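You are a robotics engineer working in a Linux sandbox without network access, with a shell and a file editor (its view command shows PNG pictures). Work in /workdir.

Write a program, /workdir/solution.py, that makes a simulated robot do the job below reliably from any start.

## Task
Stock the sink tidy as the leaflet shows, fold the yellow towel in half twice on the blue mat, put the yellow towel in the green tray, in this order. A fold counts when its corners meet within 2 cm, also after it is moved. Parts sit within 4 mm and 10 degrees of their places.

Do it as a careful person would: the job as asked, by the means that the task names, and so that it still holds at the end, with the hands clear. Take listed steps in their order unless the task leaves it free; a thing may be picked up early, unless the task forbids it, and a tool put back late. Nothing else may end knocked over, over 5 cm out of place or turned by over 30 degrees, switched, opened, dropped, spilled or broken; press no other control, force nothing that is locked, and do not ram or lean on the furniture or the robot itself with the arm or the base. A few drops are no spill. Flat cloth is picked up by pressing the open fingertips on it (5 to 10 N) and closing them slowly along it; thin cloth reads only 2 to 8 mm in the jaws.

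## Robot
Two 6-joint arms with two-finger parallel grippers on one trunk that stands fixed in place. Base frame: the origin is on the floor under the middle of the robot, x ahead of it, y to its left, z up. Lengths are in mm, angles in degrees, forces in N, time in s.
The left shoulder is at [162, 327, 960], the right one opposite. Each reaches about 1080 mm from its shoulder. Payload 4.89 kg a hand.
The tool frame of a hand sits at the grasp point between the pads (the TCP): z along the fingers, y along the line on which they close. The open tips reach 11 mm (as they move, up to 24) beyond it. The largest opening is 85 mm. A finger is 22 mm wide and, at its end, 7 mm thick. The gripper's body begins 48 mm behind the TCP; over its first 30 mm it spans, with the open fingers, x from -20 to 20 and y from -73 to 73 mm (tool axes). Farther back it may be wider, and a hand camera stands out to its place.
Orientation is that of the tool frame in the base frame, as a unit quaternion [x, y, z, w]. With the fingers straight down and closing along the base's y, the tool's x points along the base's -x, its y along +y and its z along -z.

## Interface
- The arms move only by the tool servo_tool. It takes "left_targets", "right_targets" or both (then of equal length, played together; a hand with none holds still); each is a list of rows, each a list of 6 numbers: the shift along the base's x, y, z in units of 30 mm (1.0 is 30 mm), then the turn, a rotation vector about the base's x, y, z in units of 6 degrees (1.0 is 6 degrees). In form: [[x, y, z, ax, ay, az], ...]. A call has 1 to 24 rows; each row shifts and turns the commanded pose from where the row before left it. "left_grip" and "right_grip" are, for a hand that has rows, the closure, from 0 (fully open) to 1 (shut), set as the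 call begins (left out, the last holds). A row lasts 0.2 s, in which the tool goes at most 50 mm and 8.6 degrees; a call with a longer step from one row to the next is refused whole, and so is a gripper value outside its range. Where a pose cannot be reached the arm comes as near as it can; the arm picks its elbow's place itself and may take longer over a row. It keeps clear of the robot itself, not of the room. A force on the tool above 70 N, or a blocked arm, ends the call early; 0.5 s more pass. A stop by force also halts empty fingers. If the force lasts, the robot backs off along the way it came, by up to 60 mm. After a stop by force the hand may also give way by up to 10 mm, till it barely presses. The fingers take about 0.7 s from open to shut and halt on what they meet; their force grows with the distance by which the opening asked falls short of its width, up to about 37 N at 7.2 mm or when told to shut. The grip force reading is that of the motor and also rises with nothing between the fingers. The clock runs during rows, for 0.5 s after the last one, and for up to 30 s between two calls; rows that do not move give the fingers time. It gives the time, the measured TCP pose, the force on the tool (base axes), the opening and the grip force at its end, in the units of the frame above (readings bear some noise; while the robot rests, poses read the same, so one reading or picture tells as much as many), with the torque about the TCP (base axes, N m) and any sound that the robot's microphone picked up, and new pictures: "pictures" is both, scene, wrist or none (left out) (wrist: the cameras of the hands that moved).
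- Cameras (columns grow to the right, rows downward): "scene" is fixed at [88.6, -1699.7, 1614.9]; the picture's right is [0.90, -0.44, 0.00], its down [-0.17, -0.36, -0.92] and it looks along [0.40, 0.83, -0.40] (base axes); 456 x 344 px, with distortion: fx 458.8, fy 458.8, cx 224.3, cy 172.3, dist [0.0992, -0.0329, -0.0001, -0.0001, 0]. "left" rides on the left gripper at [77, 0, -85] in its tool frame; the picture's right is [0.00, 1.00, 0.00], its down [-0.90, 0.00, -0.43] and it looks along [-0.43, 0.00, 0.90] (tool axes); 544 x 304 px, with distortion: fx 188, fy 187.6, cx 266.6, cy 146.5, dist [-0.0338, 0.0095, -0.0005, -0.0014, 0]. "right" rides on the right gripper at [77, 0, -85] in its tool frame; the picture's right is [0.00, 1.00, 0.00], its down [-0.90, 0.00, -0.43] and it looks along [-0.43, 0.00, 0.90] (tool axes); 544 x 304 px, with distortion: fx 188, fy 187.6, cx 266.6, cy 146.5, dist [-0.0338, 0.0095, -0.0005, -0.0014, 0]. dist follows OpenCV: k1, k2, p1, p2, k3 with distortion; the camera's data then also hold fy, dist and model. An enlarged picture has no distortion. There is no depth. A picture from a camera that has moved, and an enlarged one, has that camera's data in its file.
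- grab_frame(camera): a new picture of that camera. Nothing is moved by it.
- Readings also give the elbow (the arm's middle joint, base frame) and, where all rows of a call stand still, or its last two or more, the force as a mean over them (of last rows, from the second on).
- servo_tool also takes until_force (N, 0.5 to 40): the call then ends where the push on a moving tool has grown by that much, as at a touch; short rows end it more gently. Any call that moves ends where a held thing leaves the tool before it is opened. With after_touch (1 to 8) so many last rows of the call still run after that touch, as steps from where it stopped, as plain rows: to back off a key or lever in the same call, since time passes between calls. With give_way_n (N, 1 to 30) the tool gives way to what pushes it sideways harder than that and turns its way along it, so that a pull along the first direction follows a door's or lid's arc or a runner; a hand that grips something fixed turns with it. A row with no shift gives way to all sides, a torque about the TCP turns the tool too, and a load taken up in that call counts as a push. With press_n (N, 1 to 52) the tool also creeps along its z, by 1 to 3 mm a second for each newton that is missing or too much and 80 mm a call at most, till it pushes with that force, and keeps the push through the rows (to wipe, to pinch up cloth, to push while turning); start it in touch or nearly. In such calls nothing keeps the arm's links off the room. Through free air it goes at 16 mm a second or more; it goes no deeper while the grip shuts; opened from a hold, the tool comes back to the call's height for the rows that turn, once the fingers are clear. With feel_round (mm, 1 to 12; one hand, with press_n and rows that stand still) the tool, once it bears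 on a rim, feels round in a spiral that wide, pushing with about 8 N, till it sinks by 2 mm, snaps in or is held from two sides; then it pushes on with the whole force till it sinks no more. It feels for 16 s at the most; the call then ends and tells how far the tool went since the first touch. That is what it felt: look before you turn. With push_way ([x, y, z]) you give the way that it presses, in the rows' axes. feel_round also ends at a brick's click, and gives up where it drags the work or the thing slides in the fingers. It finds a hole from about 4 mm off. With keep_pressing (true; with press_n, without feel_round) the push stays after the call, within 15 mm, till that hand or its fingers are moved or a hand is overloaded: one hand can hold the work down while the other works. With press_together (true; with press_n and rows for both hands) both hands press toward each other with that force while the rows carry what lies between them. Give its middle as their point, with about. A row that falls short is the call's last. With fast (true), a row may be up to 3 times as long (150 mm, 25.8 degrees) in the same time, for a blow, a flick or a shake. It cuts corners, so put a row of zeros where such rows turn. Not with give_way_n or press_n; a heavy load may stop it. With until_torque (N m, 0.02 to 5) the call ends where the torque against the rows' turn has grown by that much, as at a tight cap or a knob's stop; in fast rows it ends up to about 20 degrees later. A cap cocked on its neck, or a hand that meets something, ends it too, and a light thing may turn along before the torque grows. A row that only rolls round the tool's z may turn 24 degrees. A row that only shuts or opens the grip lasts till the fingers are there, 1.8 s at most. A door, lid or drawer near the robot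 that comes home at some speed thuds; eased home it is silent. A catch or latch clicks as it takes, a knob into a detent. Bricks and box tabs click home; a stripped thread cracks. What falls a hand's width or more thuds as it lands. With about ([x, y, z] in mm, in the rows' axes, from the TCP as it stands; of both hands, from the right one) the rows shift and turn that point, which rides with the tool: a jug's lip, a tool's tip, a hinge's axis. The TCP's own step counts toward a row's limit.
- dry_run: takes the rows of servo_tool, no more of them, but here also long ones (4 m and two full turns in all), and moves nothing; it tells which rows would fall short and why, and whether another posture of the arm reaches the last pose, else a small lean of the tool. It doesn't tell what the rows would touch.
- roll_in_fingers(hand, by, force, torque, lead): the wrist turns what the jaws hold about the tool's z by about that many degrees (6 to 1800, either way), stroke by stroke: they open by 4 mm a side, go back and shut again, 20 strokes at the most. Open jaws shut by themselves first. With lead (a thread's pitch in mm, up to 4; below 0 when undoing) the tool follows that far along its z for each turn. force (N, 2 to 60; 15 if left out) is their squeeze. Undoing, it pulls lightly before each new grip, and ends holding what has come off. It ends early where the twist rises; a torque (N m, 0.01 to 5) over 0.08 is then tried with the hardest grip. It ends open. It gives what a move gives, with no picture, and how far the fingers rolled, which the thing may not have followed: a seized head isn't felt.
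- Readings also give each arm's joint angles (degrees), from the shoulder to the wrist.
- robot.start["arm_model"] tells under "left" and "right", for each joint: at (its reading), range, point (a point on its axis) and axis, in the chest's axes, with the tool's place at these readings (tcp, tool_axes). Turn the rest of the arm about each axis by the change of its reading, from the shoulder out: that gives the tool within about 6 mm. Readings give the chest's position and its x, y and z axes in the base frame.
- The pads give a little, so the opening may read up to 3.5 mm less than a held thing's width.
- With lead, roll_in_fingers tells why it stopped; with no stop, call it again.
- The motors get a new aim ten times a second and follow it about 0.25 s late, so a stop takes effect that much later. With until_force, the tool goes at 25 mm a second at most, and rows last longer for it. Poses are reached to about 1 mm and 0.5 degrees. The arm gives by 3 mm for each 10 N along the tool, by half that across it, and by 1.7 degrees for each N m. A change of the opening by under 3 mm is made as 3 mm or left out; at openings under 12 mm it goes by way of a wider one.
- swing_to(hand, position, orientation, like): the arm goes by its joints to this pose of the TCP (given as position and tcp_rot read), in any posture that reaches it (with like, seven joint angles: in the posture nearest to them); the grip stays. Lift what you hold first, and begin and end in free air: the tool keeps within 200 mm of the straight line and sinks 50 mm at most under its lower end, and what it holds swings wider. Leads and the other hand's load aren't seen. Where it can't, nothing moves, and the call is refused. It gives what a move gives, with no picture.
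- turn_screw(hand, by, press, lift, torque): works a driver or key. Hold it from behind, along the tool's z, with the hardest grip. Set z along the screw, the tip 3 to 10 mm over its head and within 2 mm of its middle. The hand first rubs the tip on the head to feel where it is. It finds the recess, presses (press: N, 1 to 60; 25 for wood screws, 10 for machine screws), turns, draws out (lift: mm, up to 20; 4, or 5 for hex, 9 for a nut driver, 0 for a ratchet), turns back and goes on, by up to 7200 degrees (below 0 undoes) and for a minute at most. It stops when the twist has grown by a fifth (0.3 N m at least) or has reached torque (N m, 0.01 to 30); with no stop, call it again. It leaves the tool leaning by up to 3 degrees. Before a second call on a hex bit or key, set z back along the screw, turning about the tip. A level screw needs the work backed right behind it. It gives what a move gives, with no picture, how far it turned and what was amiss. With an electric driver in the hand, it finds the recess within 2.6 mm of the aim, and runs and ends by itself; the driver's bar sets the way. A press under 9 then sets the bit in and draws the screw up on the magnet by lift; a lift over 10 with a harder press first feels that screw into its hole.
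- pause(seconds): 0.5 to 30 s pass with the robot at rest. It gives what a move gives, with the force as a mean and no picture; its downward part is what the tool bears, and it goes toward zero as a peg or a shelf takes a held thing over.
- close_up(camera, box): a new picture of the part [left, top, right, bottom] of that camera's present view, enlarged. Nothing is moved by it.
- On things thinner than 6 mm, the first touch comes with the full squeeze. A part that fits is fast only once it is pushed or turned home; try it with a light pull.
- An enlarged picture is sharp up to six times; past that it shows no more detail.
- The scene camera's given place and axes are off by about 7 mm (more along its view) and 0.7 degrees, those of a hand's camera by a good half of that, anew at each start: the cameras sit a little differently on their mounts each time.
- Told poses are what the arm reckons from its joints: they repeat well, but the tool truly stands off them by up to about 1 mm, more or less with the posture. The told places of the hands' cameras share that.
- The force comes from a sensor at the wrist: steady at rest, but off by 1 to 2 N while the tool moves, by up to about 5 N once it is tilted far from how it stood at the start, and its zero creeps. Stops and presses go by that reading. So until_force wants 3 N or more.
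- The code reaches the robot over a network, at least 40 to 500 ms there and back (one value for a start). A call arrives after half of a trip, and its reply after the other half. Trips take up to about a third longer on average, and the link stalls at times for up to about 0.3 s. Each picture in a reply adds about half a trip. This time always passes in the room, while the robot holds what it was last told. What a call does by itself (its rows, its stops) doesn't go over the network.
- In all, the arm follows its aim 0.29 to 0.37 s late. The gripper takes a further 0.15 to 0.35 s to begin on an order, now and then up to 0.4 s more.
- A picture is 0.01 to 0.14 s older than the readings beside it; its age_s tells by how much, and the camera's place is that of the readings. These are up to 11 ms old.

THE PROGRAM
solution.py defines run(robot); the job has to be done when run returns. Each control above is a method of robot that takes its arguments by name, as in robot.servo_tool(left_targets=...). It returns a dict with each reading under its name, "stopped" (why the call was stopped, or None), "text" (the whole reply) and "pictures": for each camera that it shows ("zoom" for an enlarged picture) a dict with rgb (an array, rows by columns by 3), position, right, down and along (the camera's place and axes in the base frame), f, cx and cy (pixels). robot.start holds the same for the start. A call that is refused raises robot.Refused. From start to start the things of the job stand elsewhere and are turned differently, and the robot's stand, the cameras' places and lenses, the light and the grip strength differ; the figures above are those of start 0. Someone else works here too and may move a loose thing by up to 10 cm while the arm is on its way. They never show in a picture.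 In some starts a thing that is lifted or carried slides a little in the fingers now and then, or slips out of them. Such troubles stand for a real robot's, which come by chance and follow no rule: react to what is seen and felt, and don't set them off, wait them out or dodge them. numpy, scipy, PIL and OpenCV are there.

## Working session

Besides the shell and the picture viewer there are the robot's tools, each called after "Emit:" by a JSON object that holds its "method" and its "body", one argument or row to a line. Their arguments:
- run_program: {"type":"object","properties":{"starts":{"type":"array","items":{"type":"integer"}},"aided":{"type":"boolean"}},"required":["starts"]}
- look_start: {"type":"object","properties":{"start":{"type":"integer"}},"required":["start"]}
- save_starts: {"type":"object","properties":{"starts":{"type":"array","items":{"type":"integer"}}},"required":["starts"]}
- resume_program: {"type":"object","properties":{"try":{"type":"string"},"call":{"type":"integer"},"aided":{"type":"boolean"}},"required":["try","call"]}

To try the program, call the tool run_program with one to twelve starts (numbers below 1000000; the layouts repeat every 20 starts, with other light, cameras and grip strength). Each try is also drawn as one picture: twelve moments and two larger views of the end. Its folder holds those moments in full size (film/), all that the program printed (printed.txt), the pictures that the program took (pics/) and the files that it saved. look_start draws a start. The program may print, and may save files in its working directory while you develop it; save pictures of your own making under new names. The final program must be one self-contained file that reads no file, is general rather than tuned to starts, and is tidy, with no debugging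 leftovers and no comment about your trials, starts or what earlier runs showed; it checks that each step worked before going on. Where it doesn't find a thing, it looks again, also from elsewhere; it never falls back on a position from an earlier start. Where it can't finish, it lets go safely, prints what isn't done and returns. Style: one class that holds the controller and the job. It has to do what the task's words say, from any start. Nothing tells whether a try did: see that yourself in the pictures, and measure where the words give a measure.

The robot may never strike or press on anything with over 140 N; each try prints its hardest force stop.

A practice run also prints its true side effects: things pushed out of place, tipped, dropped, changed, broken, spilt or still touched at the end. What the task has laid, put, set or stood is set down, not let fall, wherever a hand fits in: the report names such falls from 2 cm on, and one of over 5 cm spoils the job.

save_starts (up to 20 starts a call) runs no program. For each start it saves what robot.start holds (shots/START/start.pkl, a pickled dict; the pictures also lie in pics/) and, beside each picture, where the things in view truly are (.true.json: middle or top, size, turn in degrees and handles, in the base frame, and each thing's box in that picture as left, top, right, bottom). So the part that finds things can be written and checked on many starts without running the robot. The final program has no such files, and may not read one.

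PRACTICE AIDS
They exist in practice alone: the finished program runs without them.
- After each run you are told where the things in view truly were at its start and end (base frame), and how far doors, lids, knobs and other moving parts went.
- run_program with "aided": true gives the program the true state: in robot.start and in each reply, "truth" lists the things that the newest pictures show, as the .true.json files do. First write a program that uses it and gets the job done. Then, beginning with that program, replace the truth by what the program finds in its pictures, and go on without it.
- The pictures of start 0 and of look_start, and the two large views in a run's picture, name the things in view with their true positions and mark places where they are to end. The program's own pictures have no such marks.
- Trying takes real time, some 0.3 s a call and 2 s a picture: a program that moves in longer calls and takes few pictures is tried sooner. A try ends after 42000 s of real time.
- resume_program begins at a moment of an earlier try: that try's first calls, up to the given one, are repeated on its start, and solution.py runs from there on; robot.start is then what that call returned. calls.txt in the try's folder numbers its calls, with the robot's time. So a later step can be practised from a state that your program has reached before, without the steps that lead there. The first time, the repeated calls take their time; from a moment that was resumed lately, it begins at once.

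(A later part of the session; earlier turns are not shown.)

View /workdir/tmp/m.png

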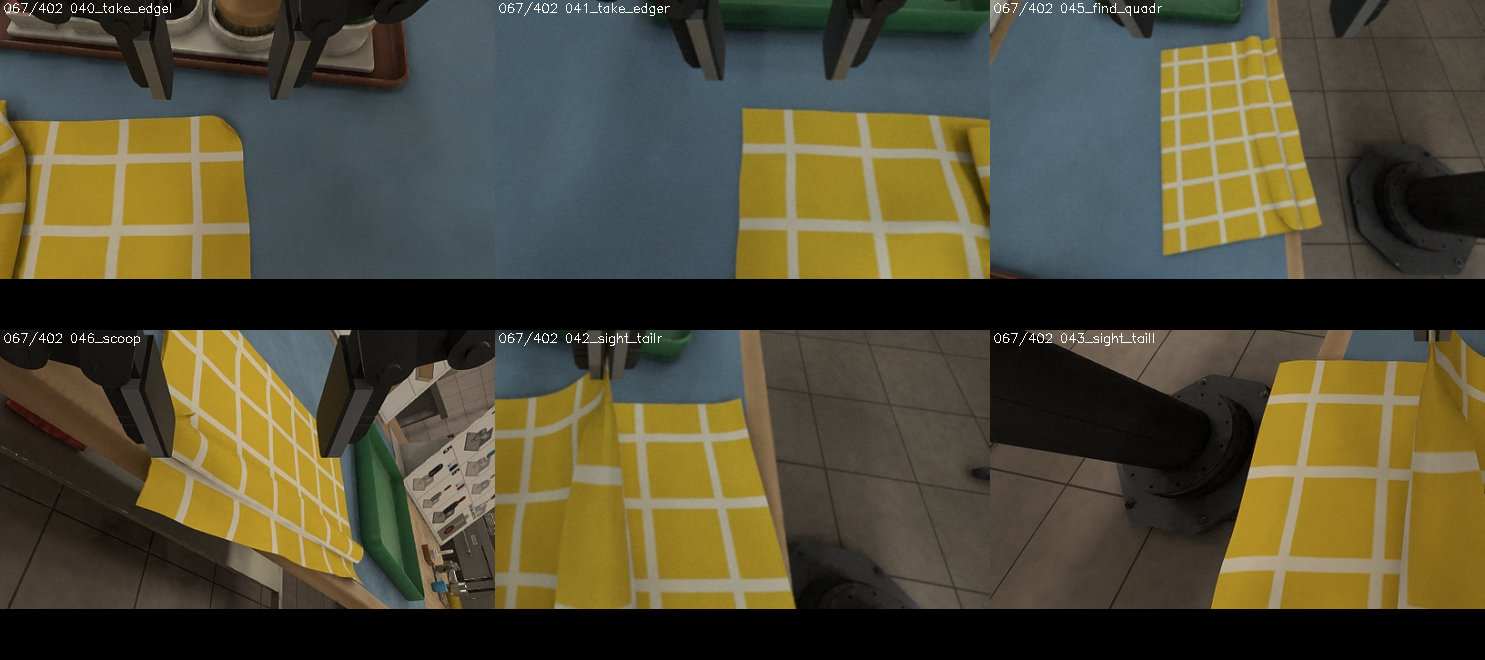

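```bash
cd /workdir && python3 tmp/car.py 065 066 067 | cut -c1-190; grep -h "SHOT scoop" runs/067_start402/log.txt | cut -c1-200
```

```text
== 065_start362
   quad c1 [14, -150, 0] [208, 148] c2,c3,c0 [[-7, 0, 2], [0, -1, 9], [-3, 3, 9]] spread 10
   quad c1 [-39, -134, -12] [202, 149] c2,c3,c0 [[-6, 0, -2], [-6, 0, 9], [-7, 4, 7]] spread 11
      shot  [(0, [20, 4, -35]), (1, [3, -1, -28]), (2, [6, -1, -40]), (3, [15, 1, -24])] 4.4 [4, -100, 29]
      held [(0, [19, 3, -35]), (1, [3, -2, -29]), (2, [7, -1, -41]), (3, [15, 0, -24])]
      held [(0, [20, 3, -34]), (1, [3, -1, -29]), (2, [6, -1, -41]), (3, [15, 2, -24])]
   quad c1 [71, -342, 4] [216, 153] c2,c3,c0 [[-8, -3, 2], [5, 9, 13], [-3, 11, 13]] spread 20
== 065_start363
   quad c1 [-5, -152, 0] [210, 151] c2,c3,c0 [[-4, -5, 2], [3, -4, 8], [2, -3, 10]] spread 11
   quad c1 [-37, -142, -5] [207, 151] c2,c3,c0 [[-3, -5, 1], [1, -5, 8], [-1, -3, 8]] spread 9
      shot  [(0, [-21, 2, -18]), (1, [-17, -1, -23]), (2, [-22, 0, -23]), (3, [-24, 1, -20])] 4.4 [5, -113, 29]
      held [(0, [-22, 2, -20]), (1, [-18, 0, -24]), (2, [-24, 1, -23]), (3, [-26, 2, -20])]
      held [(0, [-22, 3, -19]), (1, [-19, 0, -24]), (2, [-24, 1, -24]), (3, [-25, 2, -20])]
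   quad c1 [177, -408, 5] [218, 155] c2,c3,c0 [[3, 0, 2], [19, 1, 8], [19, 6, 9]] spread 22
== 065_start364
   quad c1 [7, -155, 0] [212, 151] c2,c3,c0 [[-5, -4, 3], [-2, -3, 13], [-2, -1, 14]] spread 14
   quad c1 [-30, -142, 0] [211, 149] c2,c3,c0 [[-5, -4, 3], [-2, -2, 13], [-2, 0, 13]] spread 13
      shot  [(0, [1, 2, -28]), (1, [-7, -1, -6]), (2, [-8, -1, -24]), (3, [-5, 0, -28])] 3.6 [6, -116, 28]
      held [(0, [1, 1, -28]), (1, [-7, -1, -7]), (2, [-8, -1, -26]), (3, [-5, 1, -28])]
      held [(0, [1, 1, -28]), (1, [-7, -1, -7]), (2, [-8, -1, -25]), (3, [-5, 1, -29])]
   quad c1 [147, -382, 4] [216, 153] c2,c3,c0 [[-5, -4, 3], [-6, 2, 10], [-5, 7, 9]] spread 13
== 065_start366
   quad c1 [11, -147, 0] [213, 151] c2,c3,c0 [[-2, -3, 2], [1, -6, 9], [0, -6, 11]] spread 13
   quad c1 [-35, -129, -10] [196, 150] c2,c3,c0 [[-1, -3, 1], [-3, -7, 8], [-4, -7, 10]] spread 13
      shot  [(0, [-4, 2, -27]), (1, [-6, -1, -20]), (2, [-8, 0, -20]), (3, [-10, 1, -28])] 4.2 [6, -100, 28]
      held [(0, [-3, 2, -26]), (1, [-6, -1, -22]), (2, [-8, 0, -20]), (3, [-9, 1, -26])]
      held [(0, [-4, 2, -26]), (1, [-6, 0, -21]), (2, [-8, -1, -21]), (3, [-9, 1, -27])]
   quad c1 [77, -334, 4] [216, 151] c2,c3,c0 [[4, 0, 2], [12, 2, 9], [12, 10, 8]] spread 18
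== 065_start371
   quad c1 [22, -152, 0] [211, 132] c2,c3,c0 [[-2, 0, 4], [6, -7, 34], [-8, -4, 10]] spread 35
   quad c1 [-17, -150, 0] [207, 131] c2,c3,c0 [[-3, 0, 2], [8, -28, 20], [-10, -5, 5]] spread 35
   quad c1 [-35, -144, -15] [168, 137] c2,c3,c0 [[-2, -2, 0], [1, -32, 19], [-10, -4, -4]] spread 37
      shot  [(1, [-7, -2, -25]), (2, [-7, -1, -29])] 4.4 [-5, -100, 29]
      held [(1, [-5, -1, -26]), (2, [-8, -1, -27])]
      held [(1, [-6, -2, -26]), (2, [-8, -1, -28])]
   quad c1 [75, -331, 4] [219, 144] c2,c3,c0 [[0, 2, 2], [8, -14, 33], [-17, 9, 0]] spread 47
== 065_start372
   quad c1 [17, -150, 0] [214, 150] c2,c3,c0 [[-2, -3, 2], [-4, 0, 9], [-6, 0, 11]] spread 13
   quad c1 [-37, -133, -3] [212, 150] c2,c3,c0 [[-2, -3, 2], [-5, 0, 10], [-7, 0, 12]] spread 14
      shot  [(0, [10, 2, -23]), (1, [-5, -1, -19]), (2, [-7, -1, -21]), (3, [2, 0, -29])] 3.9 [5, -103, 29]
      held [(0, [12, 1, -23]), (1, [-8, -1, -20]), (2, [-8, -1, -22]), (3, [2, 0, -29])]
      held [(0, [12, 1, -23]), (1, [-7, -1, -20]), (2, [-8, 0, -22]), (3, [2, 1, -29])]
   quad c1 [382, -237, 4] [211, 158] c2,c3,c0 [[2, 0, 2], [-1, 3, 10], [-1, 18, 7]] spread 19
== 065_start373
   quad c1 [11, -150, 0] [213, 151] c2,c3,c0 [[-3, -2, 2], [4, -1, 10], [3, 1, 11]] spread 12
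   quad c1 [-36, -137, -9] [196, 151] c2,c3,c0 [[-2, -3, 1], [-2, 1, 12], [-2, 2, 13]] spread 13
   quad c1 [-40, -135, -18] [191, 152] c2,c3,c0 [[-2, -3, 1], [-5, 3, 13], [-6, 4, 15]] spread 16
      shot  [(0, [20, 9, -28]), (1, [13, -1, -26]), (2, [17, -1, -30]), (3, [18, 2, -12])] 4.3 [0, -98, 28]
      held [(0, [22, 10, -24]), (1, [13, -1, -27]), (2, [16, -1, -31]), (3, [17, 2, -11])]
      held [(0, [21, 12, -25]), (1, [14, -1, -27]), (2, [16, -1, -31]), (3, [18, 2, -12])]
   quad c1 [58, -313, 4] [214, 153] c2,c3,c0 [[0, 1, 2], [14, 19, 10], [2, 17, 10]] spread 26
== 065_start378
   quad c1 [-4, -140, 0] [212, 151] c2,c3,c0 [[-4, -6, 2], [2, -1, 10], [-1, 0, 10]] spread 11
   quad c1 [-40, -130, -8] [205, 151] c2,c3,c0 [[-5, -7, 1], [-2, -2, 10], [-5, 0, 9]] spread 11
      shot  [(0, [-7, 2, -29]), (1, [-9, 0, -24]), (2, [-17, -1, -29]), (3, [-13, 1, -28])] 4.0 [5, -105, 28]
      held [(0, [-6, 1, -28]), (1, [-9, -2, -25]), (2, [-17, -1, -28]), (3, [-14, 1, -27])]
      held [(0, [-6, 2, -28]), (1, [-9, -1, -25]), (2, [-17, 0, -28]), (3, [-14, 1, -27])]
   quad c1 [106, -370, 4] [217, 154] c2,c3,c0 [[2, -3, 3], [10, 2, 10], [9, 11, 8]] spread 17
== 065_start379
   quad c1 [14, -151, 0] [216, 152] c2,c3,c0 [[0, -4, 1], [5, -17, 14], [-4, -3, 12]] spread 22
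   quad c1 [-38, -129, -12] [215, 151] c2,c3,c0 [[-1, -4, 1], [-2, -17, 12], [-9, -4, 8]] spread 21
      shot  [(0, [13, 1, -37]), (1, [6, -1, -21]), (2, [3, 0, -23]), (3, [-10, 1, -34])] 3.8 [6, -113, 28]
      held [(0, [14, 1, -37]), (1, [7, -1, -23]), (2, [3, 0, -23]), (3, [-9, 1, -34])]
      held [(0, [14, 2, -36]), (1, [7, -1, -23]), (2, [3, -1, -23]), (3, [-9, 1, -33])]
   quad c1 [129, -366, 4] [218, 151] c2,c3,c0 [[4, 1, 2], [6, -10, 10], [-3, 7, 5]] spread 20
== 066_start380
   quad c1 [12, -149, 0] [215, 150] c2,c3,c0 [[-2, -4, 2], [1, -8, 10], [2, -6, 11]] spread 13
   quad c1 [-41, -127, -8] [213, 151] c2,c3,c0 [[-2, -5, 1], [-2, -8, 11], [-2, -7, 12]] spread 14
      shot  [(0, [15, 1, -30]), (1, [11, -1, -20]), (2, [12, -1, -25]), (3, [10, 0, -30])] 4.3 [5, -108, 28]
      held [(0, [15, 2, -31]), (1, [10, -1, -20]), (2, [11, -1, -24]), (3, [10, 1, -30])]
      held [(0, [15, 2, -31]), (1, [10, -1, -20]), (2, [12, 0, -25]), (3, [10, 2, -30])]
   quad c1 [147, -381, 4] [216, 153] c2,c3,c0 [[0, 0, 2], [1, 1, 10], [-2, 7, 9]] spread 12
== 066_start381
   quad c1 [16, -143, 0] [213, 155] c2,c3,c0 [[-5, -1, 2], [-3, -6, 10], [-5, -3, 10]] spread 12
   quad c1 [-39, -123, -12] [207, 155] c2,c3,c0 [[-5, -1, -2], [-8, -4, 6], [-9, -2, 6]] spread 11
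      shot  [(0, [17, 2, -35]), (1, [8, -1, -26]), (2, [8, 0, -33]), (3, [10, 1, -36])] 4.3 [4, -98, 29]
      held [(0, [17, 1, -35]), (1, [8, -2, -25]), (2, [8, -1, -33]), (3, [9, 1, -37])]
      held [(0, [18, 1, -35]), (1, [8, -2, -26]), (2, [8, -1, -33]), (3, [9, 0, -37])]
   quad c1 [111, -391, 4] [215, 156] c2,c3,c0 [[-1, -2, 2], [-2, 5, 11], [-6, 12, 9]] spread 16
== 066_start383
   quad c1 [0, -144, 0] [212, 146] c2,c3,c0 [[-2, -5, 2], [9, -12, 8], [6, -12, 10]] spread 17
   quad c1 [-43, -128, -5] [211, 149] c2,c3,c0 [[-3, -4, 2], [7, -12, 10], [4, -12, 11]] spread 17
      shot  [(0, [-17, 2, -21]), (1, [-8, -1, -20]), (2, [-9, -1, -19]), (3, [-19, 0, -18])] 4.4 [5, -109, 29]
      held [(0, [-16, 1, -21]), (1, [-9, -1, -21]), (2, [-10, 0, -20]), (3, [-20, 0, -17])]
      held [(0, [-17, 1, -21]), (1, [-9, -2, -21]), (2, [-10, -1, -19]), (3, [-20, 0, -18])]
   quad c1 [167, -416, 4] [216, 151] c2,c3,c0 [[4, 2, 2], [14, -2, 8], [11, 4, 8]] spread 16
== 066_start386
   quad c1 [7, -143, 0] [210, 151] c2,c3,c0 [[-3, -3, 2], [17, 0, 13], [6, -2, 14]] spread 23
   quad c1 [-39, -129, -5] [205, 150] c2,c3,c0 [[-3, -3, 1], [14, 0, 17], [2, 0, 17]] spread 24
      shot  [(0, [-7, 2, -25]), (1, [-10, -1, -23]), (2, [-13, -1, -21]), (3, [-16, 1, -15])] 4.4 [5, -97, 29]
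      held [(0, [-7, 1, -26]), (1, [-10, -1, -23]), (2, [-12, 0, -21]), (3, [-16, 1, -15])]
      held [(0, [-7, 1, -26]), (1, [-10, -2, -23]), (2, [-13, -1, -21]), (3, [-16, 0, -15])]
   quad c1 [37, -333, 4] [221, 157] c2,c3,c0 [[4, 1, 2], [12, 3, 8], [4, 8, 7]] spread 14
== 066_start387
   quad c1 [14, -150, 0] [215, 151] c2,c3,c0 [[-3, -3, 2], [-1, -4, 9], [-4, -2, 10]] spread 11
   quad c1 [-41, -129, -10] [211, 150] c2,c3,c0 [[-3, -3, 1], [-5, -3, 9], [-8, -2, 8]] spread 11
      shot  [(0, [17, 1, -35]), (1, [9, -1, -27]), (2, [10, -1, -33]), (3, [10, 0, -36])] 3.8 [5, -104, 28]
      held [(0, [17, 1, -35]), (1, [9, -1, -27]), (2, [10, -1, -33]), (3, [10, 0, -36])]
      held [(0, [17, 1, -35]), (1, [9, -1, -27]), (2, [10, -1, -34]), (3, [10, 0, -37])]
   quad c1 [229, -366, 4] [213, 153] c2,c3,c0 [[-1, -2, 2], [0, 0, 9], [-4, 8, 7]] spread 11
== 066_start388
   quad c1 [10, -140, 0] [212, 150] c2,c3,c0 [[-2, -3, 2], [3, -9, 11], [2, -9, 13]] spread 16
   quad c1 [-39, -125, -8] [211, 154] c2,c3,c0 [[-1, -2, 1], [0, -8, 13], [-1, -8, 14]] spread 16
      shot  [(0, [10, 1, -10]), (1, [7, -2, -17]), (2, [7, -1, -26]), (3, [6, 1, -14])] 4.1 [5, -104, 29]
      held [(0, [10, 1, -10]), (1, [6, -1, -17]), (2, [7, -1, -25]), (3, [5, 1, -13])]
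      held [(0, [10, 1, -9]), (1, [6, -1, -18]), (2, [7, -1, -25]), (3, [6, 1, -13])]
   quad c1 [124, -480, 4] [217, 159] c2,c3,c0 [[-1, -2, 2], [5, 1, 13], [2, 4, 15]] spread 16
== 066_start389
   quad c1 [12, -148, 0] [213, 152] c2,c3,c0 [[-1, -2, 2], [5, -1, 9], [0, 0, 9]] spread 10
   quad c1 [11, -148, 0] [199, 149] c2,c3,c0 [[-1, -2, 2], [6, 0, 8], [0, 0, 9]] spread 10
      shot  [] 0.0 [7, -89, 29]
== 066_start391
   quad c1 [26, -162, 4] [210, 151] c2,c3,c0 [[0, -2, 9], [-3, 4, 14], [-2, 2, 16]] spread 16
   quad c1 [-32, -147, -2] [198, 150] c2,c3,c0 [[-1, -5, 3], [-4, 0, 7], [-4, 1, 9]] spread 10
   quad c1 [-38, -145, -11] [192, 150] c2,c3,c0 [[-2, -5, 3], [-6, 0, 6], [-6, 1, 8]] spread 10
      shot  [(0, [13, 2, -35]), (1, [4, -1, -13]), (2, [7, 0, -26]), (3, [11, 0, -35])] 4.1 [-2, -110, 29]
      held [(0, [13, 2, -35]), (1, [4, 0, -13]), (2, [8, 0, -27]), (3, [11, 1, -35])]
      held [(0, [12, 2, -35]), (1, [4, -1, -14]), (2, [8, 0, -27]), (3, [11, 1, -35])]
   quad c1 [71, -323, 4] [214, 154] c2,c3,c0 [[-7, -3, 2], [-13, 1, 9], [-13, 6, 9]] spread 17
== 066_start393
   quad c1 [12, -146, 0] [213, 150] c2,c3,c0 [[-4, 2, 2], [-5, 0, 9], [-6, 3, 9]] spread 12
   quad c1 [-35, -132, -8] [201, 152] c2,c3,c0 [[-3, 1, -1], [-8, 1, 4], [-9, 4, 4]] spread 10
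      shot  [(0, [17, 1, -32]), (1, [-1, -2, -27]), (2, [4, -1, -31]), (3, [10, 1, -33])] 4.6 [6, -93, 28]
      held [(0, [16, 1, -31]), (1, [-1, -2, -27]), (2, [4, -1, -31]), (3, [9, 0, -33])]
      held [(0, [16, 1, -32]), (1, [-1, -2, -27]), (2, [4, -1, -31]), (3, [9, 0, -33])]
   quad c1 [74, -316, 4] [218, 156] c2,c3,c0 [[-2, 1, 2], [-3, 7, 10], [-7, 14, 8]] spread 18
== 066_start395
   quad c1 [13, -152, 0] [211, 151] c2,c3,c0 [[-2, -4, 2], [5, -7, 11], [2, -6, 11]] spread 14
   quad c1 [11, -152, 0] [199, 150] c2,c3,c0 [[-2, -3, 2], [4, -6, 10], [1, -3, 11]] spread 12
   quad c1 [11, -152, 0] [198, 150] c2,c3,c0 [[-2, -3, 2], [4, -6, 10], [1, -3, 11]] spread 12
      shot  [] 0.0 [2, -102, 29]
== 066_start398
   quad c1 [9, -145, 0] [212, 151] c2,c3,c0 [[-2, -5, 2], [1, -2, 9], [-1, -3, 11]] spread 11
   quad c1 [-39, -127, -5] [212, 149] c2,c3,c0 [[-1, -5, 1], [-1, -1, 8], [-4, -2, 10]] spread 11
      shot  [(0, [-7, 1, -35]), (1, [-7, -3, -26]), (2, [-16, -1, -28]), (3, [-12, 0, -33])] 4.6 [6, -102, 29]
      held [(0, [-9, 0, -36]), (1, [-8, -2, -26]), (2, [-17, -2, -28]), (3, [-13, 0, -34])]
      held [(0, [-8, 1, -36]), (1, [-8, -2, -26]), (2, [-17, -1, -28]), (3, [-13, 0, -33])]
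   quad c1 [122, -347, 4] [215, 151] c2,c3,c0 [[1, -3, 2], [-2, 1, 10], [-4, 8, 8]] spread 13
== 067_start385
      shot  [(0, [6, 2, -38]), (1, [0, -1, -13]), (2, [4, -1, -32]), (3, [1, 0, -36])] 4.1 [-1, -119, 29]
      held [(0, [6, 1, -38]), (1, [1, -1, -13]), (2, [5, -2, -31]), (3, [1, 0, -36])]
      held [(0, [6, 1, -37]), (1, [0, -1, -13]), (2, [4, -2, -31]), (3, [1, 0, -35])]
   quad c1 [94, -324, 4] [214, 156] c2,c3,c0 [[-9, -3, 1], [-5, -2, 9], [-10, 3, 8]] spread 13
== 067_start386
      shot  [(0, [-12, 1, -13]), (1, [-11, -1, -18]), (2, [-17, 0, -18]), (3, [-16, 0, -12])] 4.0 [0, -103, 29]
      held [(0, [-12, 2, -12]), (1, [-12, -1, -18]), (2, [-18, 0, -17]), (3, [-16, 1, -12])]
      held [(0, [-12, 1, -12]), (1, [-12, -2, -18]), (2, [-18, -1, -17]), (3, [-16, 0, -12])]
   quad c1 [86, -315, 5] [219, 154] c2,c3,c0 [[2, -3, 0], [7, 0, 6], [7, 7, 6]] spread 12
== 067_start389
      shot  [(0, [0, 1, -19]), (1, [-8, -2, -27]), (2, [-10, -1, -31]), (3, [-2, 1, -18])] 4.4 [8, -89, 29]
      held [(0, [0, 1, -18]), (1, [-7, -2, -26]), (2, [-10, -1, -31]), (3, [-2, 1, -17])]
      held [(0, [0, 1, -19]), (1, [-8, -1, -27]), (2, [-10, -1, -32]), (3, [-2, 1, -17])]
   quad c1 [115, -447, 4] [217, 155] c2,c3,c0 [[0, -1, 2], [6, 15, 14], [2, 18, 5]] spread 21
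== 067_start402
      shot  [] 72.3 [-43, -123, 72]
   quad c1 [-36, -126, -3] [203, 151] c2,c3,c0 [[60, -4, 7], [84, 55, 5], [-1, -2, 1]] spread 102
      shot  [] 72.0 [-43, -122, 71]
   quad c1 [-37, -124, 3] [203, 151] c2,c3,c0 [[60, -6, 1], [85, 54, -1], [-2, -3, 3]] spread 104
   quad c1 [-47, -121, -6] [203, 150] c2,c3,c0 [[59, -6, 8], [84, 53, 8], [0, -3, 1]] spread 102
      shot  [] 72.3 [-42, -121, 72]
== 067_start410
      shot  [(0, [5, 0, -9]), (1, [3, -2, -15]), (2, [2, -1, -21]), (3, [1, 2, -4])] 5.0 [3, -106, 29]
      held [(0, [6, 0, -8]), (1, [3, -2, -15]), (2, [2, -1, -21]), (3, [1, 1, -4])]
      held [(0, [5, 0, -9]), (1, [3, -2, -15]), (2, [2, -1, -21]), (3, [1, 2, -4])]
   quad c1 [58, -433, 4] [215, 149] c2,c3,c0 [[-3, -4, 2], [4, -4, 13], [4, 3, 5]] spread 14
== 067_start412
      shot  [(0, [-2, 2, -7]), (1, [0, -1, -19]), (2, [-5, -1, -25]), (3, [-5, 2, -10])] 5.2 [6, -102, 28]
      held [(0, [-1, 2, -8]), (1, [1, -2, -19]), (2, [-4, -1, -26]), (3, [-5, 2, -11])]
      held [(0, [-2, 2, -7]), (1, [0, -2, -19]), (2, [-4, -1, -26]), (3, [-5, 2, -10])]
   quad c1 [184, -330, 4] [215, 154] c2,c3,c0 [[0, -2, 2], [9, 3, 14], [5, 6, 16]] spread 18
== 067_start414
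      shot  [(0, [7, 1, -29]), (1, [2, -1, -13]), (2, [2, -1, -27]), (3, [3, 0, -30])] 4.4 [3, -105, 29]
      held [(0, [7, 1, -29]), (1, [2, -2, -13]), (2, [3, -1, -27]), (3, [4, 1, -30])]
      held [(0, [7, 2, -29]), (1, [1, -1, -13]), (2, [2, -1, -28]), (3, [3, 0, -30])]
   quad c1 [161, -361, 4] [216, 153] c2,c3,c0 [[-6, -5, 2], [-7, -3, 8], [-9, 1, 8]] spread 12
== 067_start416
      shot  [(0, [1, 2, -34]), (1, [-8, 0, -9]), (2, [-10, 0, -16]), (3, [-6, 0, -20])] 3.6 [-7, -127, 30]
      held [(0, [1, 1, -35]), (1, [-8, -1, -10]), (2, [-9, 0, -16]), (3, [-5, 1, -21])]
      held [(0, [1, 1, -35]), (1, [-8, -1, -9]), (2, [-10, 0, -17]), (3, [-5, 1, -21])]
   quad c1 [132, -345, 4] [219, 158] c2,c3,c0 [[-1, 1, 3], [-6, 6, 10], [-20, 17, 5]] spread 27
== 067_start418
      shot  [(0, [-20, 2, -18]), (1, [-14, -2, -17]), (2, [-21, 0, -20]), (3, [-23, 1, -18])] 3.8 [6, -105, 30]
      held [(0, [-19, 2, -18]), (1, [-13, -1, -18]), (2, [-20, 0, -20]), (3, [-22, 1, -18])]
      held [(0, [-19, 1, -18]), (1, [-14, -1, -18]), (2, [-21, 0, -20]), (3, [-22, 0, -19])]
   quad c1 [126, -361, 4] [214, 152] c2,c3,c0 [[-2, -1, 2], [1, 2, 8], [3, 7, 8]] spread 11
SHOT scoop [[-47, 145, -10], [-6, -142, 9], [47, -138, 3], [8, 142, 20]] [] 56.0 [-44, 150, 67] t 424.9 call 202
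SHOT scoop [[-46, 144, -12], [-6, -142, 9], [47, -138, 3], [8, 142, 20]] [] 56.3 [-44, 150, 67] t 455.8 call 214
SHOT scoop [[-31, 133, 41], [-5, -142, 9], [47, -138, 3], [20, 137, 26]] [('l', 0, [0, 0, -27])] 1.9 [-28, 112, 25] t 481.0 call 224
SHOT scoop [[-37, -128, -2], [-36, -126, -3], [24, -130, 4], [48, -71, 2]] [] 72.3 [-43, -123, 72] t 566.6 call 260
SHOT scoop [[-39, -127, 6], [-37, -124, 3], [23, -130, 4], [48, -71, 2]] [] 72.0 [-43, -122, 71] t 595.2 call 273
SHOT scoop [[-48, -122, -4], [-47, -121, -6], [12, -129, 3], [39, -70, 2]] [] 72.3 [-42, -121, 72] t 637.6 call 293
```

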